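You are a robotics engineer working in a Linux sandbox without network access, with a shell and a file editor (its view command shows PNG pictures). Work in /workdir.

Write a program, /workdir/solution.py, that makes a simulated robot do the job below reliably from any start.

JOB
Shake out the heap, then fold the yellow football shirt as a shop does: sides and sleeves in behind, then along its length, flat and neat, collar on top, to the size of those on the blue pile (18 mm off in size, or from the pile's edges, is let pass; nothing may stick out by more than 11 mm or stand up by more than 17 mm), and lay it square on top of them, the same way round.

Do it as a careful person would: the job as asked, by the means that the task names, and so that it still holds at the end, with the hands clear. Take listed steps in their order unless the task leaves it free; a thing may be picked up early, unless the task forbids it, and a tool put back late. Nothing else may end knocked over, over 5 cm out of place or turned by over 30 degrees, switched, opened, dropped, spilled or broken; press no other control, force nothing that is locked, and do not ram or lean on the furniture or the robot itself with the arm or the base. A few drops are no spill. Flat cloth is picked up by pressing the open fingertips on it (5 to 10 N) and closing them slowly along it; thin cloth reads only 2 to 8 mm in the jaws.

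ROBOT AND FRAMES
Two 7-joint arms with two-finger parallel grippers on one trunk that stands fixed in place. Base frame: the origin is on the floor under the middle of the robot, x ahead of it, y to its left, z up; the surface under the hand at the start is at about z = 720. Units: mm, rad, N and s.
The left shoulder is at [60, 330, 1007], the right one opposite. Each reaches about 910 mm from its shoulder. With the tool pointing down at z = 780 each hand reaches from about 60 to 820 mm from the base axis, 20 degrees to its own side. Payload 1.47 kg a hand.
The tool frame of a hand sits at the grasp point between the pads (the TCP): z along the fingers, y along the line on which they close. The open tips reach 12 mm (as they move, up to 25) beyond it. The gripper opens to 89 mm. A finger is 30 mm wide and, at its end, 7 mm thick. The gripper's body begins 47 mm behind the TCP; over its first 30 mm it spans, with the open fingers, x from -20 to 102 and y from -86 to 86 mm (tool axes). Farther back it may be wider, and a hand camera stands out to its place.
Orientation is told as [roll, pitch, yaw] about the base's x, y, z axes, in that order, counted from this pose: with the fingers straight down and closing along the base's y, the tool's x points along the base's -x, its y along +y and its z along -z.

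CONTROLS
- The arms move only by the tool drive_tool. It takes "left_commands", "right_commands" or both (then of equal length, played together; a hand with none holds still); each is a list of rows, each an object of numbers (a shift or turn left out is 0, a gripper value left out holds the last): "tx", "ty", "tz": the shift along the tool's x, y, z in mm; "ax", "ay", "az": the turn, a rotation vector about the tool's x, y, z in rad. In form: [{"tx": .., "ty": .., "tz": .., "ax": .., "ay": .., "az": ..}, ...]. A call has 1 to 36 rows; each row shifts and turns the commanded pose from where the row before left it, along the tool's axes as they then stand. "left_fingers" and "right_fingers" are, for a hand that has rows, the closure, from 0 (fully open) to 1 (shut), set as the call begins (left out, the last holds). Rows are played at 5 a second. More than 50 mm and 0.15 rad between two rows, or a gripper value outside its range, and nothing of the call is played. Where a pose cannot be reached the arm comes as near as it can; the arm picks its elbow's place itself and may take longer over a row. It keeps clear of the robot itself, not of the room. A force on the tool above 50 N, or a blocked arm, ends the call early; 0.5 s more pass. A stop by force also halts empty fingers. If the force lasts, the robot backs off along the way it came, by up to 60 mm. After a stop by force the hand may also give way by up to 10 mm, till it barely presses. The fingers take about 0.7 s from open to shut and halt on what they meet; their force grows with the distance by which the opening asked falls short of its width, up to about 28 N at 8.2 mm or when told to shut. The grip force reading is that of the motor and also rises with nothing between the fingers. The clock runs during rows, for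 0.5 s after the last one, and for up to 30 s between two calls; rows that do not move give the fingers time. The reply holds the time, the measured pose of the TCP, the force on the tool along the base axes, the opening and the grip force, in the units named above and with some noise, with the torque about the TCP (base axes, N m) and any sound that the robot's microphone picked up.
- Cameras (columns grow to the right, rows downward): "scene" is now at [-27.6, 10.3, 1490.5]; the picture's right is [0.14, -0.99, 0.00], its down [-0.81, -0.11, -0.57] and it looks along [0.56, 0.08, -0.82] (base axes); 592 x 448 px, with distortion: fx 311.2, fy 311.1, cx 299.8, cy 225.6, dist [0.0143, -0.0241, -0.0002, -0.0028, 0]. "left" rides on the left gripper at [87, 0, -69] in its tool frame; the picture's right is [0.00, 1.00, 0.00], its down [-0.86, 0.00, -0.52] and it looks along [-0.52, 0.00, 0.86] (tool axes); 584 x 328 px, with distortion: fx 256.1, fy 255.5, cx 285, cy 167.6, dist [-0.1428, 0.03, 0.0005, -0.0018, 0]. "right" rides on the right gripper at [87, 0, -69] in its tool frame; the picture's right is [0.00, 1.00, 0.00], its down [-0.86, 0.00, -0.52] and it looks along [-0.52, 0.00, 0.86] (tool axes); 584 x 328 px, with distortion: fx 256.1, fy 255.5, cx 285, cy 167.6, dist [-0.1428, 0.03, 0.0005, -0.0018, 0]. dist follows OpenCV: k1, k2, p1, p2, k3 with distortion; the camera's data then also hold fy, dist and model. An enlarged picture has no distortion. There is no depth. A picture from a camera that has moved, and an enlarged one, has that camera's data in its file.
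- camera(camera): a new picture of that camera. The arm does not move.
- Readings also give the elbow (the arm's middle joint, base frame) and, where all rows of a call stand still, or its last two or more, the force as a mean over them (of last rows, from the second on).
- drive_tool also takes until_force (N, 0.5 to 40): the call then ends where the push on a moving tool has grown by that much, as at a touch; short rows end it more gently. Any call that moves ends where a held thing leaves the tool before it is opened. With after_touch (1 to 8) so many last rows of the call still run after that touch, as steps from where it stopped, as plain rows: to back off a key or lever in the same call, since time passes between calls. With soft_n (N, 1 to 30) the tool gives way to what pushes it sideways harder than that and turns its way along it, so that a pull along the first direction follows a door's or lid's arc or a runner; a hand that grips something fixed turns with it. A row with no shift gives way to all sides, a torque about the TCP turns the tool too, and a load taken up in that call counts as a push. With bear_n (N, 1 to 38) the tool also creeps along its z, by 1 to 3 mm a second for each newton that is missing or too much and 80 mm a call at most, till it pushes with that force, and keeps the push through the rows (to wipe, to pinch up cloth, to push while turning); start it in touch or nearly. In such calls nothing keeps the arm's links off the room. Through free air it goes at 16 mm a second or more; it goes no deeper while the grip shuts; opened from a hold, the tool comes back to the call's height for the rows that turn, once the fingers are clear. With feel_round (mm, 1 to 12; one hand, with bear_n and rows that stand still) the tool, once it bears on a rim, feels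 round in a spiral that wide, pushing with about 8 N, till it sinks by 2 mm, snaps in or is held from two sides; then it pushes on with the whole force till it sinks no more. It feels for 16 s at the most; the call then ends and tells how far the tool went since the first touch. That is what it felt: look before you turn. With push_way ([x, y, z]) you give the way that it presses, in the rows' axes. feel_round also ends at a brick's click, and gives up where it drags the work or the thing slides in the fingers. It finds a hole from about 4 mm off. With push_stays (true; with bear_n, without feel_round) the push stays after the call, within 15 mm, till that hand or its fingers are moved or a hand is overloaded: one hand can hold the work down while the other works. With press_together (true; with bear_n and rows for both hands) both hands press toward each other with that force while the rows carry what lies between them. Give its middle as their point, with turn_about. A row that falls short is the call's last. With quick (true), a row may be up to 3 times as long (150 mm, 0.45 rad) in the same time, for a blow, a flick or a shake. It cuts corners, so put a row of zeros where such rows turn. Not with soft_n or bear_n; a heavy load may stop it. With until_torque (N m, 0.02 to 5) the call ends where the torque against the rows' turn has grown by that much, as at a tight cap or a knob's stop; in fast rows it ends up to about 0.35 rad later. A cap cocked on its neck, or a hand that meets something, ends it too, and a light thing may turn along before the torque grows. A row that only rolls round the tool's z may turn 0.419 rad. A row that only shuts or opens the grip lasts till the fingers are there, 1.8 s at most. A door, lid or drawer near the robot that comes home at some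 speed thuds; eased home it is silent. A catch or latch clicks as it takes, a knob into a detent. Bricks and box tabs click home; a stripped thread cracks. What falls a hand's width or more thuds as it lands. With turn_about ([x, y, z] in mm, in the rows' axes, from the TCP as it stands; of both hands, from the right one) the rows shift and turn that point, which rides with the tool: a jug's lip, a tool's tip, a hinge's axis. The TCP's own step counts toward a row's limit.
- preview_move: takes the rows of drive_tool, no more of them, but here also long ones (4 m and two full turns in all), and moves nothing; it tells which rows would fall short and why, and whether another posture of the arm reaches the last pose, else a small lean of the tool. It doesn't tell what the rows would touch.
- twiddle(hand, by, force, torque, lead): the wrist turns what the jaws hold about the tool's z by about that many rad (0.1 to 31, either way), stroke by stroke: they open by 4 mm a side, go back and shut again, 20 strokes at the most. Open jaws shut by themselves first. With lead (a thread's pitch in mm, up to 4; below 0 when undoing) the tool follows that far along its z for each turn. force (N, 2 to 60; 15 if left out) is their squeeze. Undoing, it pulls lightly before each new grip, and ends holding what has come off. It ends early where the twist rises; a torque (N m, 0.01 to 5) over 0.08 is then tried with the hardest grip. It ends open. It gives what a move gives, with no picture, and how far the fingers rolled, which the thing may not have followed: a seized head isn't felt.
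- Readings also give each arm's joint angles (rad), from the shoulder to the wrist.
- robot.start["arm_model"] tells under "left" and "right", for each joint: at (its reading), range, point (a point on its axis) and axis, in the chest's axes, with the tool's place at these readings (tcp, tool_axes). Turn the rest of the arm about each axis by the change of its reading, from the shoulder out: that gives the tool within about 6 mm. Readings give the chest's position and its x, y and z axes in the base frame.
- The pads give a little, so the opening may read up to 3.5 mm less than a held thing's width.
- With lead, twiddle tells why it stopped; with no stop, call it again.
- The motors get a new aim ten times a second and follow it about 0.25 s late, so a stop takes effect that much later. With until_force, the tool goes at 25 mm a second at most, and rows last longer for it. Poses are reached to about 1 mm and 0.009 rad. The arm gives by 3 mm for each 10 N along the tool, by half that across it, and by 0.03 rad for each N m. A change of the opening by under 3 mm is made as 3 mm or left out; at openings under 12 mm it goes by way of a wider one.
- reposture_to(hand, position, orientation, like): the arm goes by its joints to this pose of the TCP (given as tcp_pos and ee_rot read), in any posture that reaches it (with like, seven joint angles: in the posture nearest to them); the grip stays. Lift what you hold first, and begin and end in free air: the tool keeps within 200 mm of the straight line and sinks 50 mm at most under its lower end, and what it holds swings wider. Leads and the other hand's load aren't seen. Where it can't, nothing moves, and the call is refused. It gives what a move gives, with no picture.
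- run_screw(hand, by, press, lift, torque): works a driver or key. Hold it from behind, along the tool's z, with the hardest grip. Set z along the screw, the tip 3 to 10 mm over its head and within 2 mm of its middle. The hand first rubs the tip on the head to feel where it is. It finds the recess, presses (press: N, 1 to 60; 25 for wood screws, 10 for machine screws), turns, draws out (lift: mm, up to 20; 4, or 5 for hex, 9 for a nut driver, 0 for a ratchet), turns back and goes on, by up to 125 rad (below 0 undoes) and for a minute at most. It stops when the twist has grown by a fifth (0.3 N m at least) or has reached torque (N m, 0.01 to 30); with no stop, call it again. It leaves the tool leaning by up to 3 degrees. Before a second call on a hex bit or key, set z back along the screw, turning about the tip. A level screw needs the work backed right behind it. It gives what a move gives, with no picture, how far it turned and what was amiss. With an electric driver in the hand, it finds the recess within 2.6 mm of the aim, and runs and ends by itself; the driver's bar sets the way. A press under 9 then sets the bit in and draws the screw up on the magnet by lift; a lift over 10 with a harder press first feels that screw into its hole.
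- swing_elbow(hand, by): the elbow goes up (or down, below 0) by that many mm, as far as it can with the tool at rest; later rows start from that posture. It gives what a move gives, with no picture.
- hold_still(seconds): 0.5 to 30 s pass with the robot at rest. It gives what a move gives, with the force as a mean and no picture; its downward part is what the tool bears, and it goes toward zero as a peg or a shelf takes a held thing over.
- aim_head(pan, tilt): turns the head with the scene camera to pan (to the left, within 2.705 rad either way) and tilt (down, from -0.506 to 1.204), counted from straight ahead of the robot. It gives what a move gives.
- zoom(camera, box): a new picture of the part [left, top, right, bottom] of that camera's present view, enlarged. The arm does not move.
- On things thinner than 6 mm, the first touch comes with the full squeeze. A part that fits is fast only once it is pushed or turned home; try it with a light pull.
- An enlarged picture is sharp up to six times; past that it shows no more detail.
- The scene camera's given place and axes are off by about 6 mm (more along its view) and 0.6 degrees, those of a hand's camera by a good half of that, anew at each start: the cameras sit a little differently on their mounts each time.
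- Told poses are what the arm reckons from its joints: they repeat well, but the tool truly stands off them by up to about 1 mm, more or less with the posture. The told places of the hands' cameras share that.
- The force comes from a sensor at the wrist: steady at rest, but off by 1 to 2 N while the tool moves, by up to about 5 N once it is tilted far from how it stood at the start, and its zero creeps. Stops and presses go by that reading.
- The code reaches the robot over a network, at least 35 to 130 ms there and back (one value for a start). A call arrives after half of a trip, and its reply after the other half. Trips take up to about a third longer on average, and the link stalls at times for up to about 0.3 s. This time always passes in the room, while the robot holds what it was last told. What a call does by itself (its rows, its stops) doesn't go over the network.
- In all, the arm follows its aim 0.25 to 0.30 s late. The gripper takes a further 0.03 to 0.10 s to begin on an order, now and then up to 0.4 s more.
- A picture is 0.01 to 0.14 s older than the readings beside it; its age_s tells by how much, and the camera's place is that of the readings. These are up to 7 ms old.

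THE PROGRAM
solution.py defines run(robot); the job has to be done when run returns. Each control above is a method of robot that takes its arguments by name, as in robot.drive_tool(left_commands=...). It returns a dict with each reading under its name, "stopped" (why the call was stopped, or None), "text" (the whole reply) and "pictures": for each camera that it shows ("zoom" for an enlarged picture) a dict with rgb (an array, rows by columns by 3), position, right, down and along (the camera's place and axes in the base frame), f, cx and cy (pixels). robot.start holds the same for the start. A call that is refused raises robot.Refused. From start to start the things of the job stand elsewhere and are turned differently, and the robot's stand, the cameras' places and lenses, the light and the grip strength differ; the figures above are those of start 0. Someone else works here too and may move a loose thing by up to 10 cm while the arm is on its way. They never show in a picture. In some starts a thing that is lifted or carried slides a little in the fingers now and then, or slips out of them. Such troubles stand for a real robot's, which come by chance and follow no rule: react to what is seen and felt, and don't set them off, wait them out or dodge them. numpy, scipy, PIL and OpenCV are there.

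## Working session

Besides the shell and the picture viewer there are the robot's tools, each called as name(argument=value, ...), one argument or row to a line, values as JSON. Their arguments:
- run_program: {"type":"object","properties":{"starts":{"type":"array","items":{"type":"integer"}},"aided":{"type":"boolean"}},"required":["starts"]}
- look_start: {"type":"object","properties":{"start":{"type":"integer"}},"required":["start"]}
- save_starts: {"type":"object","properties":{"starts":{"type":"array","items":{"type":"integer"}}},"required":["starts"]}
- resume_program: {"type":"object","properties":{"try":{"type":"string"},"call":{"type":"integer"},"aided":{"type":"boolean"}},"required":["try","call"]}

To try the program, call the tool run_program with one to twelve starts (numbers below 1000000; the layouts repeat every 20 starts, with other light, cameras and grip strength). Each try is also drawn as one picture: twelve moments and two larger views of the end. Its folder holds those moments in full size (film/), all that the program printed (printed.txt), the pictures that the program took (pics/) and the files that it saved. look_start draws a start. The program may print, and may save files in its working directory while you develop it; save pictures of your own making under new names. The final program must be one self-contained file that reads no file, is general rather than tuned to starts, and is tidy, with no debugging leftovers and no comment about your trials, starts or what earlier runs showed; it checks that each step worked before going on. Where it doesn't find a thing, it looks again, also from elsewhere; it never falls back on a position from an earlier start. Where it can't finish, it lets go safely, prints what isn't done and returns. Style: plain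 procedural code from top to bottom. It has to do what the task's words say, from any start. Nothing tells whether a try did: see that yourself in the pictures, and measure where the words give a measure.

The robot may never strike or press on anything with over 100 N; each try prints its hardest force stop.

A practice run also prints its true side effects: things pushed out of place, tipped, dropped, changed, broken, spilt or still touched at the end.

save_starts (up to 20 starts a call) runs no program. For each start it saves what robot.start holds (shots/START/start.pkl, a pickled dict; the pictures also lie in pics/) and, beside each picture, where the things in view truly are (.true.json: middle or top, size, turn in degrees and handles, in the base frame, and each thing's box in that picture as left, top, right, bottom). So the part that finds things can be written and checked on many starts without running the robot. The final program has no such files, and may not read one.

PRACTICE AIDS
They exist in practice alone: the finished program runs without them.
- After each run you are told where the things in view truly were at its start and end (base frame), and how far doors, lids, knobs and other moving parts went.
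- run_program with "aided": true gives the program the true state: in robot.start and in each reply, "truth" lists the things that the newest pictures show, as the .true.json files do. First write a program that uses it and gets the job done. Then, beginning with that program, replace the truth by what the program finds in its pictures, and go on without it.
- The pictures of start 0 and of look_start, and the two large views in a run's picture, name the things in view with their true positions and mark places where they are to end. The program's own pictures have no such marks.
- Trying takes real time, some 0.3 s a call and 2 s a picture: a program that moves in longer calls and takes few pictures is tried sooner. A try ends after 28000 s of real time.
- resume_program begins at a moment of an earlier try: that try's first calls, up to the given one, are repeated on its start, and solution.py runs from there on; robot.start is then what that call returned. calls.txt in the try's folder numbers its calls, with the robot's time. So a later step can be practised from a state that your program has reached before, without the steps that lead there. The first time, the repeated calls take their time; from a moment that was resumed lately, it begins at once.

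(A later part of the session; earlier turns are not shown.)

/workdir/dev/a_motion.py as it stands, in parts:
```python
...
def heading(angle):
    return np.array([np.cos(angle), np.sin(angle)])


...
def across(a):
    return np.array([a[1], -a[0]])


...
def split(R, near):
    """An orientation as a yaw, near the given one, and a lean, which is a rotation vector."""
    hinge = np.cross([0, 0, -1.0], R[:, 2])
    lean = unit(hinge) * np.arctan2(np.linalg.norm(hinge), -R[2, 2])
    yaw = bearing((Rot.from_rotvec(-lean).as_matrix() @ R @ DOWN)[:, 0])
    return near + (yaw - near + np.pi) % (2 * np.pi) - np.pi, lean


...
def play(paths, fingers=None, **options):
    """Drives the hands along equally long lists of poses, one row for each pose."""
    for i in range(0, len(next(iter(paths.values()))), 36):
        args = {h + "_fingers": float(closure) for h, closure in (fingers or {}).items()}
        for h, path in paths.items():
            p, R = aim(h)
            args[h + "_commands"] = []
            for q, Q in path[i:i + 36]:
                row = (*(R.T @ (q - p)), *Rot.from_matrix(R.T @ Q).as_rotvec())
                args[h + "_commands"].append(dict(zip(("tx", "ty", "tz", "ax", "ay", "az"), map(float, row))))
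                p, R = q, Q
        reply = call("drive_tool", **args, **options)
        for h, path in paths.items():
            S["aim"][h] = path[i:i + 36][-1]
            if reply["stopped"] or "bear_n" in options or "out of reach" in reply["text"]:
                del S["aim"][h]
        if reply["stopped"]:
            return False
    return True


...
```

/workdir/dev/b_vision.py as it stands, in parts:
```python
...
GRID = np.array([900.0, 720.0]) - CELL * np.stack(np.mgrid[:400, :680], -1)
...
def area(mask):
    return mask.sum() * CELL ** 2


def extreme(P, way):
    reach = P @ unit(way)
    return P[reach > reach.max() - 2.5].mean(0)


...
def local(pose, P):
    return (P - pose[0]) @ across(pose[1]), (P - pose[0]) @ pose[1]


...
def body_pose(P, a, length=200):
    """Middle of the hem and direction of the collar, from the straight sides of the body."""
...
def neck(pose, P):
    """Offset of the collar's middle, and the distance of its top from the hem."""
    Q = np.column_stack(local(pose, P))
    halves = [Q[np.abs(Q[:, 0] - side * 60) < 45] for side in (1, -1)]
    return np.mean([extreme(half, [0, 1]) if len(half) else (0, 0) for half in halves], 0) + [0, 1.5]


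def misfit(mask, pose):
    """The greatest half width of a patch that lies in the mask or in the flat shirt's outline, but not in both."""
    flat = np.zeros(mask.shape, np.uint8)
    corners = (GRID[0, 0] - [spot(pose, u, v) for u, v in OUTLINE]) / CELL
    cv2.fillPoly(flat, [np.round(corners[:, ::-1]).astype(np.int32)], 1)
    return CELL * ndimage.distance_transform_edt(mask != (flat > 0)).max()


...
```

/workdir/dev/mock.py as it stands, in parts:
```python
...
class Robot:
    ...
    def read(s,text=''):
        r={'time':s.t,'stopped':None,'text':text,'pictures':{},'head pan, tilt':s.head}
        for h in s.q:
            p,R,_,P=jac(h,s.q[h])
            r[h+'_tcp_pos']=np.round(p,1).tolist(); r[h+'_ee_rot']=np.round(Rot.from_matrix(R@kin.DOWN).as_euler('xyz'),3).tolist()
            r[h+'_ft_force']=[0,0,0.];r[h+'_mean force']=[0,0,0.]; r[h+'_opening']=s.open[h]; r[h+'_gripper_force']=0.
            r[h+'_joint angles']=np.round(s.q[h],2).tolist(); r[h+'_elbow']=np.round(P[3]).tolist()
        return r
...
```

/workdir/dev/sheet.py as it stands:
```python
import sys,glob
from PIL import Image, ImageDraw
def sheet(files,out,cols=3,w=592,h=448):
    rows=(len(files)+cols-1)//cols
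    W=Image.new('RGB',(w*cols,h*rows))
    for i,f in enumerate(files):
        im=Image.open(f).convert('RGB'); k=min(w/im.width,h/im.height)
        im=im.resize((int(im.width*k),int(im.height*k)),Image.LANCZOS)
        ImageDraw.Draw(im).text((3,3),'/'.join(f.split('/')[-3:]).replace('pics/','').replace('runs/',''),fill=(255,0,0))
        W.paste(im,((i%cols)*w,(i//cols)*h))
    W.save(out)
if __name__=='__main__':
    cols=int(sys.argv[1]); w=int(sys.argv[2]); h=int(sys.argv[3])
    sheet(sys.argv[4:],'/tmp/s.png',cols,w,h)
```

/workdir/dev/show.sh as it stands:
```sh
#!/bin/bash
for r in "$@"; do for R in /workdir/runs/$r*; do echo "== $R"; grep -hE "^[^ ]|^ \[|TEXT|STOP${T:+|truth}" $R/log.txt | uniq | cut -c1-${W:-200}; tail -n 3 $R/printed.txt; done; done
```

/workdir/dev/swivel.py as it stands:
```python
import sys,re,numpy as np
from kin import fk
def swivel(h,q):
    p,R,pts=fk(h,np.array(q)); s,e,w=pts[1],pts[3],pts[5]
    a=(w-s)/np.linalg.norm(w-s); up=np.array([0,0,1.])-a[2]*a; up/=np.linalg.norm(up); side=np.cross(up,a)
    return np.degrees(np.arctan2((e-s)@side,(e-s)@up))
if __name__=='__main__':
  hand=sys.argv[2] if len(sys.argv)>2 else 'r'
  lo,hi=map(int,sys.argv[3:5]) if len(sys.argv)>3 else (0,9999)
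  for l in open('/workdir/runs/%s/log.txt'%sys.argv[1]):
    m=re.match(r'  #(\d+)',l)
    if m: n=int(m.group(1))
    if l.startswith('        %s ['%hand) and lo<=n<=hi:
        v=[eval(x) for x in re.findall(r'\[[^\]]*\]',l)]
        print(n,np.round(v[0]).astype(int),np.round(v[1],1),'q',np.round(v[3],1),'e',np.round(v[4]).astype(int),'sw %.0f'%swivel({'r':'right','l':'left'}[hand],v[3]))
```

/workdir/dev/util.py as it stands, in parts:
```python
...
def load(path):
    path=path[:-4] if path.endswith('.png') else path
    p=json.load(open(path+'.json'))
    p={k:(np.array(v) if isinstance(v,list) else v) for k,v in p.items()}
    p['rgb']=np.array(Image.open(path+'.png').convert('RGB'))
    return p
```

```bash
cd /workdir/dev; W=230 ./show.sh 041 | grep -v "^park\|^lay"; grep "^  #" ../runs/041_start5/log.txt | cut -c1-70 | tr '\n' ';' | sed 's/drive_tool/d/g; s/_commands//g; s/  */ /g' | cut -c1-2500; echo; python3 swivel.py 041_start5 r 10 40; python3 swivel.py 041_start5 l 14 40; ls ../runs/041_start9/pics
```

```text
== /workdir/runs/041_start13
pile (([ 553.96, -342.93]), ([ 0.97, -0.23]))
REFUSED it found no way there; nothing moved
        TEXT 29 ['right hand out of reach, approached as far as the arm can: row 3 (row 3: the arm would meet the other arm; short by 27.0 mm and 0.122 rad)']
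REFUSED it found no way there; nothing moved
        TEXT 30 ['right hand out of reach, approached as far as the arm can: row 1 (row 1: the arm would meet the other arm; short by 78.0 mm and 0.122 rad)']
        TEXT 31 ['right hand out of reach, approached as far as the arm can: row 1 (row 1: the arm would meet the other arm; short by 78.0 mm and 0.052 rad)']
REFUSED it found no way there; nothing moved
        TEXT 39 ['right hand out of reach, approached as far as the arm can: row 3 (row 3: the arm would meet the other arm; short by 30.0 mm and 0.122 rad)']
REFUSED it found no way there; nothing moved
        TEXT 40 ['right hand out of reach, approached as far as the arm can: row 1 (row 1: the arm would meet the other arm; short by 79.0 mm and 0.122 rad)']
        TEXT 41 ['right hand out of reach, approached as far as the arm can: row 1 (row 1: the arm would meet the other arm; short by 79.0 mm and 0.07 rad)']
== /workdir/runs/041_start14
pile (([ 489.2, -284.4]), ([0.89, 0.45]))
== /workdir/runs/041_start15
pile (([ 452., -217.]), ([1., 0.]))
== /workdir/runs/041_start17
pile (([ 438., -212.]), ([0.89, 0.45]))
        TEXT 28 ["left hand out of reach, approached as far as the arm can: row 2 (row 2: the arm would meet the robot's body; short by 25.0 mm and 0.0 rad)"]
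        TEXT 36 ["left hand out of reach, approached as far as the arm can: row 2 (row 2: the arm would meet the robot's body; short by 30.0 mm and 0.0 rad)"]
== /workdir/runs/041_start3
pile (([ 458.55, -275.48]), ([ 0.88, -0.48]))
== /workdir/runs/041_start5
pile (([ 524.3 , -380.58]), ([1.  , 0.05]))
== /workdir/runs/041_start6
pile (([ 488.36, -328.34]), ([ 0.96, -0.29]))
        TEXT 19 ['right hand out of reach, approached as far as the arm can: row 5 (row 5: the arm would meet the other arm; short by 18.0 mm and 0.052 rad)']
        TEXT 33 ['right hand out of reach, approached as far as the arm can: row 5 (row 5: the arm would meet the other arm; short by 18.0 mm and 0.052 rad)']
== /workdir/runs/041_start9
pile None
    width, start, end = 140, -np.pi / 2, bearing(pile[1])
                                                 ~~~~^^^
TypeError: 'NoneType' object is not subscriptable
 #1 t=2.3 r=1 reposture_to {'hand': 'right', 'like': [0.3, -0.49, 0, ; #2 t=6.0 r=3 reposture_to {'hand': 'left', 'like': [0.2, -0.2, 0, 1.; #3 t=8.0 r=5 d {'right_fingers': 0.0, 'right': 7, ; #4 t=8.9 r=6 d {'right': 1} ; #5 camera {'camera': 'right'}; #6 t=11.3 r=8 reposture_to {'hand': 'right', 'like': [0.3, -0.49, 0,; #7 t=12.1 r=9 reposture_to {'hand': 'left', 'like': [0.2, -0.2, 0, 1; #8 t=14.3 r=11 d {'left': 7, 'right': 7, ; #9 t=18.9 r=16 d {'left': 20, 'right': 20; #10 t=21.6 r=18 d {'left': 10, 'right': 1; #11 t=22.6 r=18 d {'left': 2, 'right': 2}; #12 t=26.2 r=20 reposture_to {'hand': 'right', 'like': [0.3, -0.49, ; #13 t=29.1 r=22 reposture_to {'hand': 'left', 'like': [0.2, -0.2, 0,; #14 t=32.1 r=23 d {'left': 8, 'right': 8,; #15 t=36.6 r=26 reposture_to {'hand': 'right', 'like': [0.3, -0.49, ; #16 t=38.0 r=27 reposture_to {'hand': 'left', 'like': [0.2, -0.2, 0,; #17 t=40.6 r=29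 d {'left_fingers': 1.0, 'right_fingers': 1.; #18 t=42.8 r=32 d {'left': 4, 'right': 4}; #19 t=49.5 r=41 d {'left': 27, 'right': 2; #20 t=50.7 r=42 d {'left': 2, 'right': 2}; #21 t=51.7 r=43 d {'left': 2, 'right': 2}; #22 t=53.0 r=45 d {'left': 3, 'right': 3}; #23 t=55.0 r=48 d {'left': 3, 'right': 3}; #24 t=56.3 r=50 d {'left': 3, 'right': 3}; #25 t=58.2 r=52 d {'left': 2, 'right': 2}; #26 t=59.9 r=53 d {'left': 1, 'right': 1}; #27 t=61.1 r=54 d {'left_fingers': 0.6, 'right_fingers': 0.; #28 t=62.6 r=56 d {'left': 2, 'right': 2}; #29 t=65.0 r=58 reposture_to {'hand': 'right', 'like': [0.3, -0.49, ; #30 t=69.5 r=61 reposture_to {'hand': 'left', 'like': [0.2, -0.2, 0,; #31 t=72.0 r=63 d {'left_fingers': 1.0, 'right_fingers': 1.; #32 t=74.2 r=65 d {'left': 4, 'right': 4}; #33 t=81.0 r=70 d {'left': 27, 'right': 2; #34 t=85.6 r=74 d {'left': 16, 'right': 1; #35 t=87.6 r=75 d {'left_fingers': 0.6, 'right_fingers': 0.; #36 t=91.4 r=78 d {'left': 2, 'right': 2}; #37 t=94.2 r=80 reposture_to {'hand': 'right', 'like': [0.3, -0.49, ; #38 t=98.7 r=83 reposture_to {'hand': 'left', 'like': [0.2, -0.2, 0,;

10 [225 193 805] [-0.2 -0.2 -3.1] q [ 0.5  0.5  0.8  2.1 -0.2  0.5  1.3] e [ 210 -216 1237] sw -21
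11 [224 193 865] [-0.2 -0.2 -3.1] q [ 0.4  0.4  0.9  2.1 -0.1  0.6  1.2] e [ 187 -237 1260] sw -19
12 [ 380 -230 1086] [-0.   0.  -1.6] q [ 0.3 -0.5 -0.   2.2 -0.   1.5 -1.3] e [ -24 -358 1291] sw -0
14 [413 408 924] [-0.5  0.3  3.1] q [ 1.   1.   0.2  0.9 -0.4  0.7  1.3] e [ 193  -90 1123] sw -12
15 [ 380 -230 1086] [-0.  -0.  -1.6] q [ 0.3 -0.5 -0.   2.2 -0.   1.5 -1.3] e [ -25 -357 1291] sw -0
17 [423 240 928] [-0.   0.1  3.1] q [ 0.8  0.7  0.4  1.2 -0.4  1.2  1.2] e [ 208 -154 1197] sw -15
18 [ 418  336 1055] [-0.4  0.3  3.1] q [ 0.9  0.7  0.4  0.9 -0.4  1.1  1.3] e [ 189 -135 1191] sw -16
19 [ 651 -444 1057] [-0.  -0.  -1.5] q [-0.3  0.5  0.1  1.1 -0.1  1.5 -1.8] e [ 236 -370 1244] sw -3
20 [ 651 -444 1012] [-0.  -0.  -1.5] q [-0.3  0.5  0.1  1.3 -0.1  1.4 -1.8] e [ 231 -370 1247] sw -3
21 [ 605 -446  996] [-0.  -0.  -1.5] q [-0.3  0.3  0.1  1.6 -0.1  1.3 -1.8] e [ 188 -362 1274] sw -2
22 [ 553 -448  968] [ 0.1 -0.  -1.5] q [-0.3  0.1  0.1  2.  -0.   1.  -1.8] e [ 125 -347 1297] sw -0
23 [ 508 -450  928] [ 0.2 -0.  -1.5] q [-0.3 -0.1  0.1  2.3  0.   0.7 -1.9] e [  82 -334 1304] sw 0
24 [ 470 -451  881] [ 0.3 -0.1 -1.5] q [-0.3 -0.2  0.   2.6  0.2  0.3 -2.1] e [  57 -328 1305] sw 0
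25 [ 446 -453  836] [ 0.5 -0.1 -1.5] q [ 0.3 -0.1 -0.5  2.8  1.1 -0.  -2.8] e [  79 -348 1303] sw -3
26 [ 440 -453  809] [ 0.5 -0.1 -1.5] q [ 1.2 -0.2 -1.5  2.8  0.6 -0.2 -2.5] e [  91 -400 1295] sw -12
27 [ 440 -453  809] [ 0.5 -0.1 -1.5] q [ 1.2 -0.2 -1.5  2.8  0.6 -0.2 -2.5] e [  91 -400 1295] sw -12
28 [ 397 -449  888] [ 0.5 -0.1 -1.5] q [-0.3 -0.5 -0.1  3.   0.3  0.2 -2.3] e [ -40 -308 1287] sw -3
29 [ 380 -230 1086] [ 0.   0.  -1.6] q [ 0.3 -0.5  0.   2.2  0.   1.5 -1.3] e [ -26 -356 1291] sw 0
31 [423 238 925] [-0.   0.1  3.1] q [ 0.8  0.7  0.4  1.2 -0.4  1.2  1.2] e [ 208 -154 1196] sw -15
32 [ 419  336 1051] [-0.4  0.3  3.1] q [ 0.9  0.7  0.4  0.9 -0.4  1.1  1.3] e [ 190 -134 1189] sw -16
33 [ 649 -445 1056] [-0.  -0.  -1.5] q [-0.3  0.5  0.1  1.2 -0.1  1.5 -1.8] e [ 234 -371 1245] sw -4
34 [ 437 -454  809] [ 0.5 -0.1 -1.5] q [ 1.4 -0.3 -1.5  2.8  1.1 -0.2 -3. ] e [  96 -411 1291] sw -15
35 [ 437 -454  809] [ 0.5 -0.1 -1.5] q [ 1.4 -0.3 -1.5  2.8  1.1 -0.2 -3. ] e [  96 -411 1291] sw -15
36 [ 395 -449  889] [ 0.5 -0.1 -1.5] q [ 0.3 -0.7 -0.9  2.9 -1.   0.4 -1.4] e [ -88 -421 1249] sw -34
37 [ 380 -230 1086] [ 0.   0.  -1.6] q [ 0.3 -0.5  0.   2.2  0.   1.5 -1.3] e [ -25 -357 1291] sw -0
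14 [571 420 928] [ 0.  -0.1 -3.1] q [ 0.   0.3 -0.2  1.8  0.   1.2 -0.2] e [ 189  338 1275] sw -4
16 [ 470  269 1332] [0.  0.4 3.1] q [ 0.2 -0.2 -0.   1.3 -0.1  1.7  0.2] e [  57  332 1305] sw 1
17 [568 241 925] [-0.  -0.1 -3.1] q [ 0.2  0.3 -0.   1.8  0.   1.2  0.2] e [ 191  306 1273] sw -1
18 [ 568  346 1054] [-0.  -0.1 -3.1] q [ 0.1  0.2 -0.1  1.5  0.   1.6 -0. ] e [ 174  328 1282] sw -2
19 [ 634 -286 1044] [ 0.5 -0.7 -1.7] q [ 0.8  0.9 -0.   0.9  0.4  0.5  2.2] e [ 241  145 1154] sw -0
20 [ 634 -288 1002] [ 0.4 -0.7 -1.7] q [ 0.8  0.9 -0.   0.9  0.4  0.6  2.2] e [ 246  139 1139] sw -0
21 [ 593 -291  987] [ 0.3 -0.6 -1.6] q [ 0.8  0.9 -0.   0.9  0.3  0.7  2.3] e [ 235  135 1149] sw -2
22 [ 543 -297  962] [ 0.2 -0.5 -1.6] q [ 1.   0.9 -0.1  1.   0.2  0.8  2.4] e [ 214  123 1155] sw -5
23 [ 501 -302  926] [ 0.2 -0.3 -1.6] q [ 1.1  0.9 -0.2  0.9  0.2  0.9  2.5] e [ 198  107 1148] sw -8
24 [ 461 -304  878] [ 0.4 -0.3 -1.6] q [ 1.2  0.8 -0.3  1.3  0.1  0.6  2.7] e [ 155  102 1174] sw -12
25 [ 438 -305  833] [ 0.5 -0.3 -1.6] q [ 1.4  0.8 -0.4  1.5 -0.   0.4  2.8] e [ 120   85 1165] sw -19
26 [ 432 -305  806] [ 0.5 -0.3 -1.6] q [ 1.5  0.9 -0.5  1.5  0.1  0.3  2.8] e [ 109   73 1150] sw -23
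27 [ 432 -306  806] [ 0.5 -0.3 -1.6] q [ 1.5  0.9 -0.5  1.5  0.1  0.3  2.8] e [ 109   73 1149] sw -23
28 [ 389 -280  882] [ 0.5 -0.3 -1.6] q [ 1.7  0.7 -0.7  1.7  0.1  0.4  2.8] e [  66  110 1208] sw -23
30 [ 471  270 1331] [ 0.   0.3 -3.1] q [ 0.3 -0.2 -0.1  1.3 -0.1  1.7  0.2] e [  58  334 1305] sw 2
31 [569 240 927] [ 0.  -0.1 -3.1] q [ 0.2  0.3 -0.1  1.8  0.   1.2  0.1] e [ 189  303 1274] sw -1
32 [ 569  345 1056] [ 0.  -0.1 -3.1] q [ 0.1  0.2 -0.2  1.5  0.   1.5 -0. ] e [ 173  326 1282] sw -2
33 [ 636 -287 1046] [ 0.5 -0.7 -1.7] q [ 0.8  0.9 -0.   0.9  0.4  0.5  2.2] e [ 240  142 1152] sw -2
34 [ 434 -305  805] [ 0.5 -0.3 -1.6] q [ 1.5  0.9 -0.5  1.5  0.1  0.3  2.8] e [ 107   71 1147] sw -24
35 [ 433 -305  805] [ 0.5 -0.3 -1.6] q [ 1.5  0.9 -0.5  1.5  0.1  0.3  2.8] e [ 105   71 1146] sw -24
36 [ 391 -280  879] [ 0.5 -0.3 -1.6] q [ 1.7  0.7 -0.6  1.7  0.1  0.4  2.8] e [  69  110 1207] sw -22
38 [ 471  270 1330] [ 0.   0.3 -3.1] q [ 0.2 -0.2 -0.   1.3 -0.1  1.7  0.2] e [  57  332 1305] sw 1
000_left.json
000_left.png
000_right.json
000_right.png
000_scene.json
000_scene.png
006_right.json
006_right.png
```

```bash
cd /workdir/dev; grep -A3 "#1[789] \|#20 " ../runs/041_start6/log.txt | cut -c1-190 | grep -v "^--"; grep -A3 "#2[6789] " ../runs/041_start13/log.txt | cut -c1-190| grep -v "^--"; python3 sheet.py 2 700 420 ../runs/041_start9/pics/006_right.png $(ls ../runs/041_start13/film/* | sed -n '7p')
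```

```text
  #17 t=39.4 r=26 drive_tool {'left_fingers': 1.0, 'right_fingers': 1.0, 'left_commands': 6, 'right_commands': 6, 'quick': True} 
        l [569.1, 241.1, 925.5] [-0.007, -0.126, 3.14] F [-0.1, -0.1, 0.1] o 0.0 q [0.19, 0.288, -0.024, 1.775, 0.023, 1.204, 0.154] e [191.1, 306.0, 1273.1]
        r [421.2, 238.9, 926.5] [-0.031, 0.136, 3.14] F [-0.6, -0.4, -0.2] o 0.0 q [0.785, 0.717, 0.398, 1.208, -0.393, 1.189, 1.216] e [207.9, -154.0, 1195.9]
  #18 t=41.5 r=27 drive_tool {'left_commands': 4, 'right_commands': 4} 
        l [567.4, 345.8, 1057.7] [-0.007, -0.124, 3.14] F [-0.1, -0.1, 0.0] o 0.0 q [0.061, 0.213, -0.101, 1.497, 0.009, 1.557, -0.042] e [172.8, 328.0, 1282.0]
        r [417.2, 335.9, 1052.7] [-0.37, 0.288, 3.086] F [0.0, 0.0, -1.0] o 0.0 q [0.901, 0.742, 0.394, 0.939, -0.429, 1.066, 1.265] e [188.9, -134.0, 1190.0]
  #19 t=44.4 r=30 drive_tool {'left_commands': 24, 'right_commands': 24} 
        l [584.3, 243.7, 1057.0] [-0.007, -0.124, -2.927] F [-0.1, -0.1, -0.1] o 0.0 q [-0.024, 0.302, 0.213, 1.386, -0.021, 1.576, 0.398] e [196.3, 321.9, 1271.9]
        r [437.9, 229.2, 1054.5] [-0.06, 0.164, -2.96] F [-0.3, 0.0, -0.4] o 0.0 q [0.789, 0.681, 0.419, 0.913, -0.356, 1.447, 0.934] e [201.0, -158.0, 1205.0]
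        TEXT 19 ['right hand out of reach, approached as far as the arm can: row 5 (row 5: the arm would meet the other arm; short by 18.0 mm and 0.052 rad)']
  #20 t=50.1 r=34 drive_tool {'left_commands': 25, 'right_commands': 25} 
        l [617.2, -282.7, 1006.1] [0.571, -0.478, -2.014] F [-0.2, -0.1, 0.0] o 0.0 q [0.716, 0.888, 0.166, 0.935, 0.108, 0.623, 1.979] e [251.0, 153.2, 1151.0]
        r [581.6, -434.0, 1013.9] [0.026, 0.038, -1.871] F [-0.4, 0.0, -0.2] o 0.0 q [-0.192, 0.161, -0.021, 1.717, 0.042, 1.234, -1.496] e [156.2, -350.0, 1288.1]
  #21 t=51.8 r=37 drive_tool {'left_commands': 2, 'right_commands': 2} 
  #26 t=61.9 r=55 drive_tool {'left_commands': 1, 'right_commands': 1} 
        l [486.5, -252.4, 809.4] [0.503, -0.122, -1.825] F [0.1, 0.1, 0.8] o 0.0 q [1.29, 0.834, -0.391, 1.541, 0.002, 0.368, 2.428] e [149.1, 96.0, 1168.2]
        r [451.1, -394.2, 809.3] [0.503, 0.115, -1.766] F [0.0, 0.1, 0.1] o 0.0 q [1.44, -0.239, -1.482, 2.845, 0.737, -0.272, -2.215] e [103.1, -401.0, 1293.0]
  #27 t=63.1 r=56 drive_tool {'left_fingers': 0.6, 'right_fingers': 0.6, 'left_commands': 1, 'right_commands': 1} 
        l [486.5, -252.4, 809.4] [0.503, -0.122, -1.825] F [0.1, 0.2, 1.0] o 36.0 q [1.29, 0.834, -0.391, 1.541, 0.002, 0.368, 2.428] e [149.1, 96.0, 1168.2]
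        r [451.1, -394.2, 809.3] [0.503, 0.115, -1.766] F [0.1, 0.1, 0.1] o 36.0 q [1.44, -0.239, -1.482, 2.845, 0.737, -0.272, -2.215] e [103.1, -401.0, 1293.0]
  #28 t=65.5 r=57 drive_tool {'left_commands': 2, 'right_commands': 2} 
        l [447.1, -232.1, 887.7] [0.503, -0.122, -1.825] F [0.2, 0.0, 0.8] o 36.0 q [1.424, 0.59, -0.478, 1.723, -0.054, 0.447, 2.466] e [112.9, 134.0, 1225.0]
        r [407.3, -395.2, 887.4] [0.499, 0.115, -1.768] F [0.0, 0.3, 0.0] o 36.0 q [-0.253, -0.539, 0.14, 2.976, 0.611, 0.232, -2.023] e [-41.0, -296.2, 1285.1]
REFUSED it found no way there; nothing moved
  #29 t=66.8 r=59 drive_tool {'right_commands': 3, 'quick': True} 
        r [402.6, -329.6, 968.3] [0.11, 0.01, -1.614] F [0.1, -1.4, 0.4] o 36.0 q [-0.457, -0.574, 0.403, 2.546, 0.271, 1.035, -1.754] e [-37.1, -259.1, 1279.0]
        TEXT 29 ['right hand out of reach, approached as far as the arm can: row 3 (row 3: the arm would meet the other arm; short by 27.0 mm and 0.122 rad)']
REFUSED it found no way there; nothing moved
```

View /tmp/s.png

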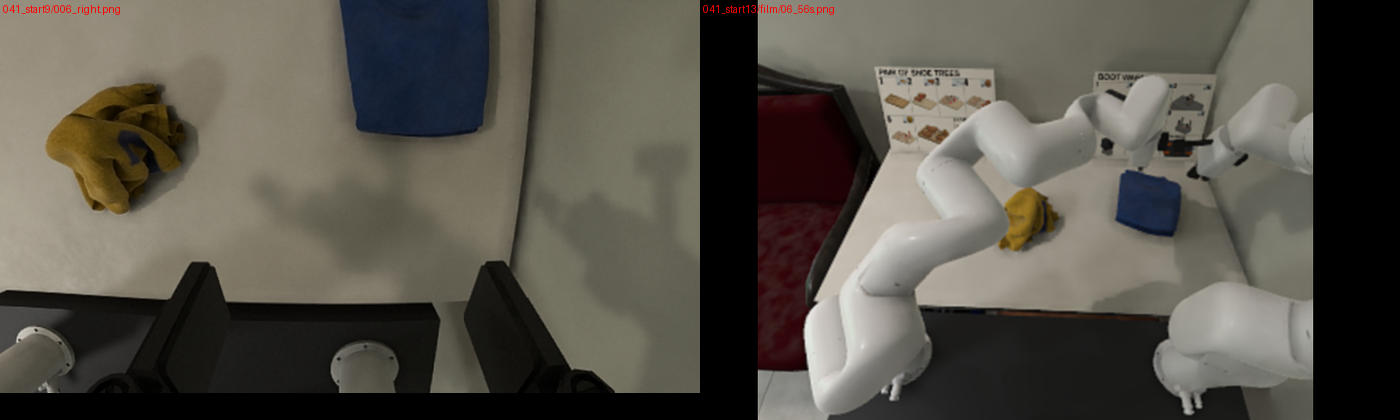

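```bash
cd /workdir/dev; cat > flatq.py <<'E'
import sys,glob
exec(open('a_motion.py').read()); exec(open('b_vision.py').read())
np.set_printoptions(precision=0,suppress=True)
for a in sys.argv[1:]:
    r,k=a.split(':'); m=np.load(f'../runs/{r}/k{int(k):02d}.npz')['mask']; P=GRID[m]
    pose=body_pose(P,heading(np.pi/2)); u,v=local(pose,P)
    sh=[v[np.abs(u-s)<3].max(initial=0) for s in (-150,-100,-57,0,57,100,150)]
    print(a,'area',area(m),'sleeves',[(s*u>178).sum()*4 for s in (1,-1)],'tips',[np.array(local(pose,extreme(P,s*across(pose[1])+0.2*pose[1]))) for s in (1,-1)],'top',np.array(sh),'neck',neck(pose,P),'misfit %.1f'%misfit(m,pose))
E
python3 flatq.py 040_start9:13 040_start9:18 040_start17:10 040_start5:8 037_start0:4 040_start9:12 040_start9:17 040_start5:7 040_start17:8 040_start14:16 040_start14:12 040_start14:10 040_start4:16 040_start9:10 | sed 's/np.int64//g; s/array//g'
```

```text
040_start9:13 area 163612.0 sleeves [(3288), (6896)] tips [([238., 354.]), ([-264.,  366.])] top [430. 446. 468. 457. 465. 445. 412.] neck [ -6. 469.] misfit 17.9
040_start9:18 area 165220.0 sleeves [(5020), (7512)] tips [([246., 379.]), ([-271.,  342.])] top [417. 446. 459. 456. 457. 438. 424.] neck [-18. 466.] misfit 14.0
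040_start17:10 area 167972.0 sleeves [(6104), (6944)] tips [([258., 363.]), ([-267.,  356.])] top [432. 453. 469. 458. 449. 428. 415.] neck [-12. 467.] misfit 12.0
040_start5:8 area 168620.0 sleeves [(7580), (6956)] tips [([266., 358.]), ([-263.,  366.])] top [430. 439. 461. 454. 460. 441. 421.] neck [  6. 463.] misfit 10.0
037_start0:4 area 167508.0 sleeves [(6048), (6564)] tips [([257., 362.]), ([-262.,  345.])] top [424. 453. 473. 456. 464. 441. 427.] neck [ -6. 471.] misfit 10.0
040_start9:12 area 119012.0 sleeves [(3004), (3536)] tips [([259., 247.]), ([-273.,  254.])] top [311. 333. 354. 336. 347. 321. 294.] neck [  3. 350.] misfit 62.0
040_start9:17 area 115652.0 sleeves [(3112), (3228)] tips [([261., 277.]), ([-263.,  229.])] top [287. 314. 340. 329. 346. 327. 307.] neck [  3. 344.] misfit 65.1
040_start5:7 area 122100.0 sleeves [(4084), (3148)] tips [([271., 266.]), ([-267.,  260.])] top [313. 335. 353. 345. 332. 324. 310.] neck [-15. 350.] misfit 67.5
040_start17:8 area 121464.0 sleeves [(3708), (3584)] tips [([263., 277.]), ([-264.,  229.])] top [296. 321. 346. 336. 356. 337. 316.] neck [  0. 351.] misfit 61.7
040_start14:16 area 116972.0 sleeves [(3500), (3996)] tips [([265., 244.]), ([-279.,  247.])] top [300. 324. 342. 331. 343. 323. 301.] neck [ -4. 345.] misfit 64.0
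040_start14:12 area 108272.0 sleeves [(3248), (3480)] tips [([264., 254.]), ([-272.,  260.])] top [297. 303. 301. 303. 302. 298. 296.] neck [ -8. 304.] misfit 82.9
040_start14:10 area 98060.0 sleeves [(6056), (1368)] tips [([294., 198.]), ([-227.,  248.])] top [269. 274. 273. 267. 264. 264. 260.] neck [-20. 271.] misfit 100.3
040_start4:16 area 115552.0 sleeves [(4032), (3528)] tips [([273., 277.]), ([-271.,  262.])] top [299. 314. 319. 318. 318. 315. 310.] neck [ -7. 321.] misfit 75.3
040_start9:10 area 100104.0 sleeves [(4316), (3228)] tips [([281., 197.]), ([-248.,  232.])] top [277. 273. 270. 267. 263. 262. 260.] neck [-28. 270.] misfit 101.8
```

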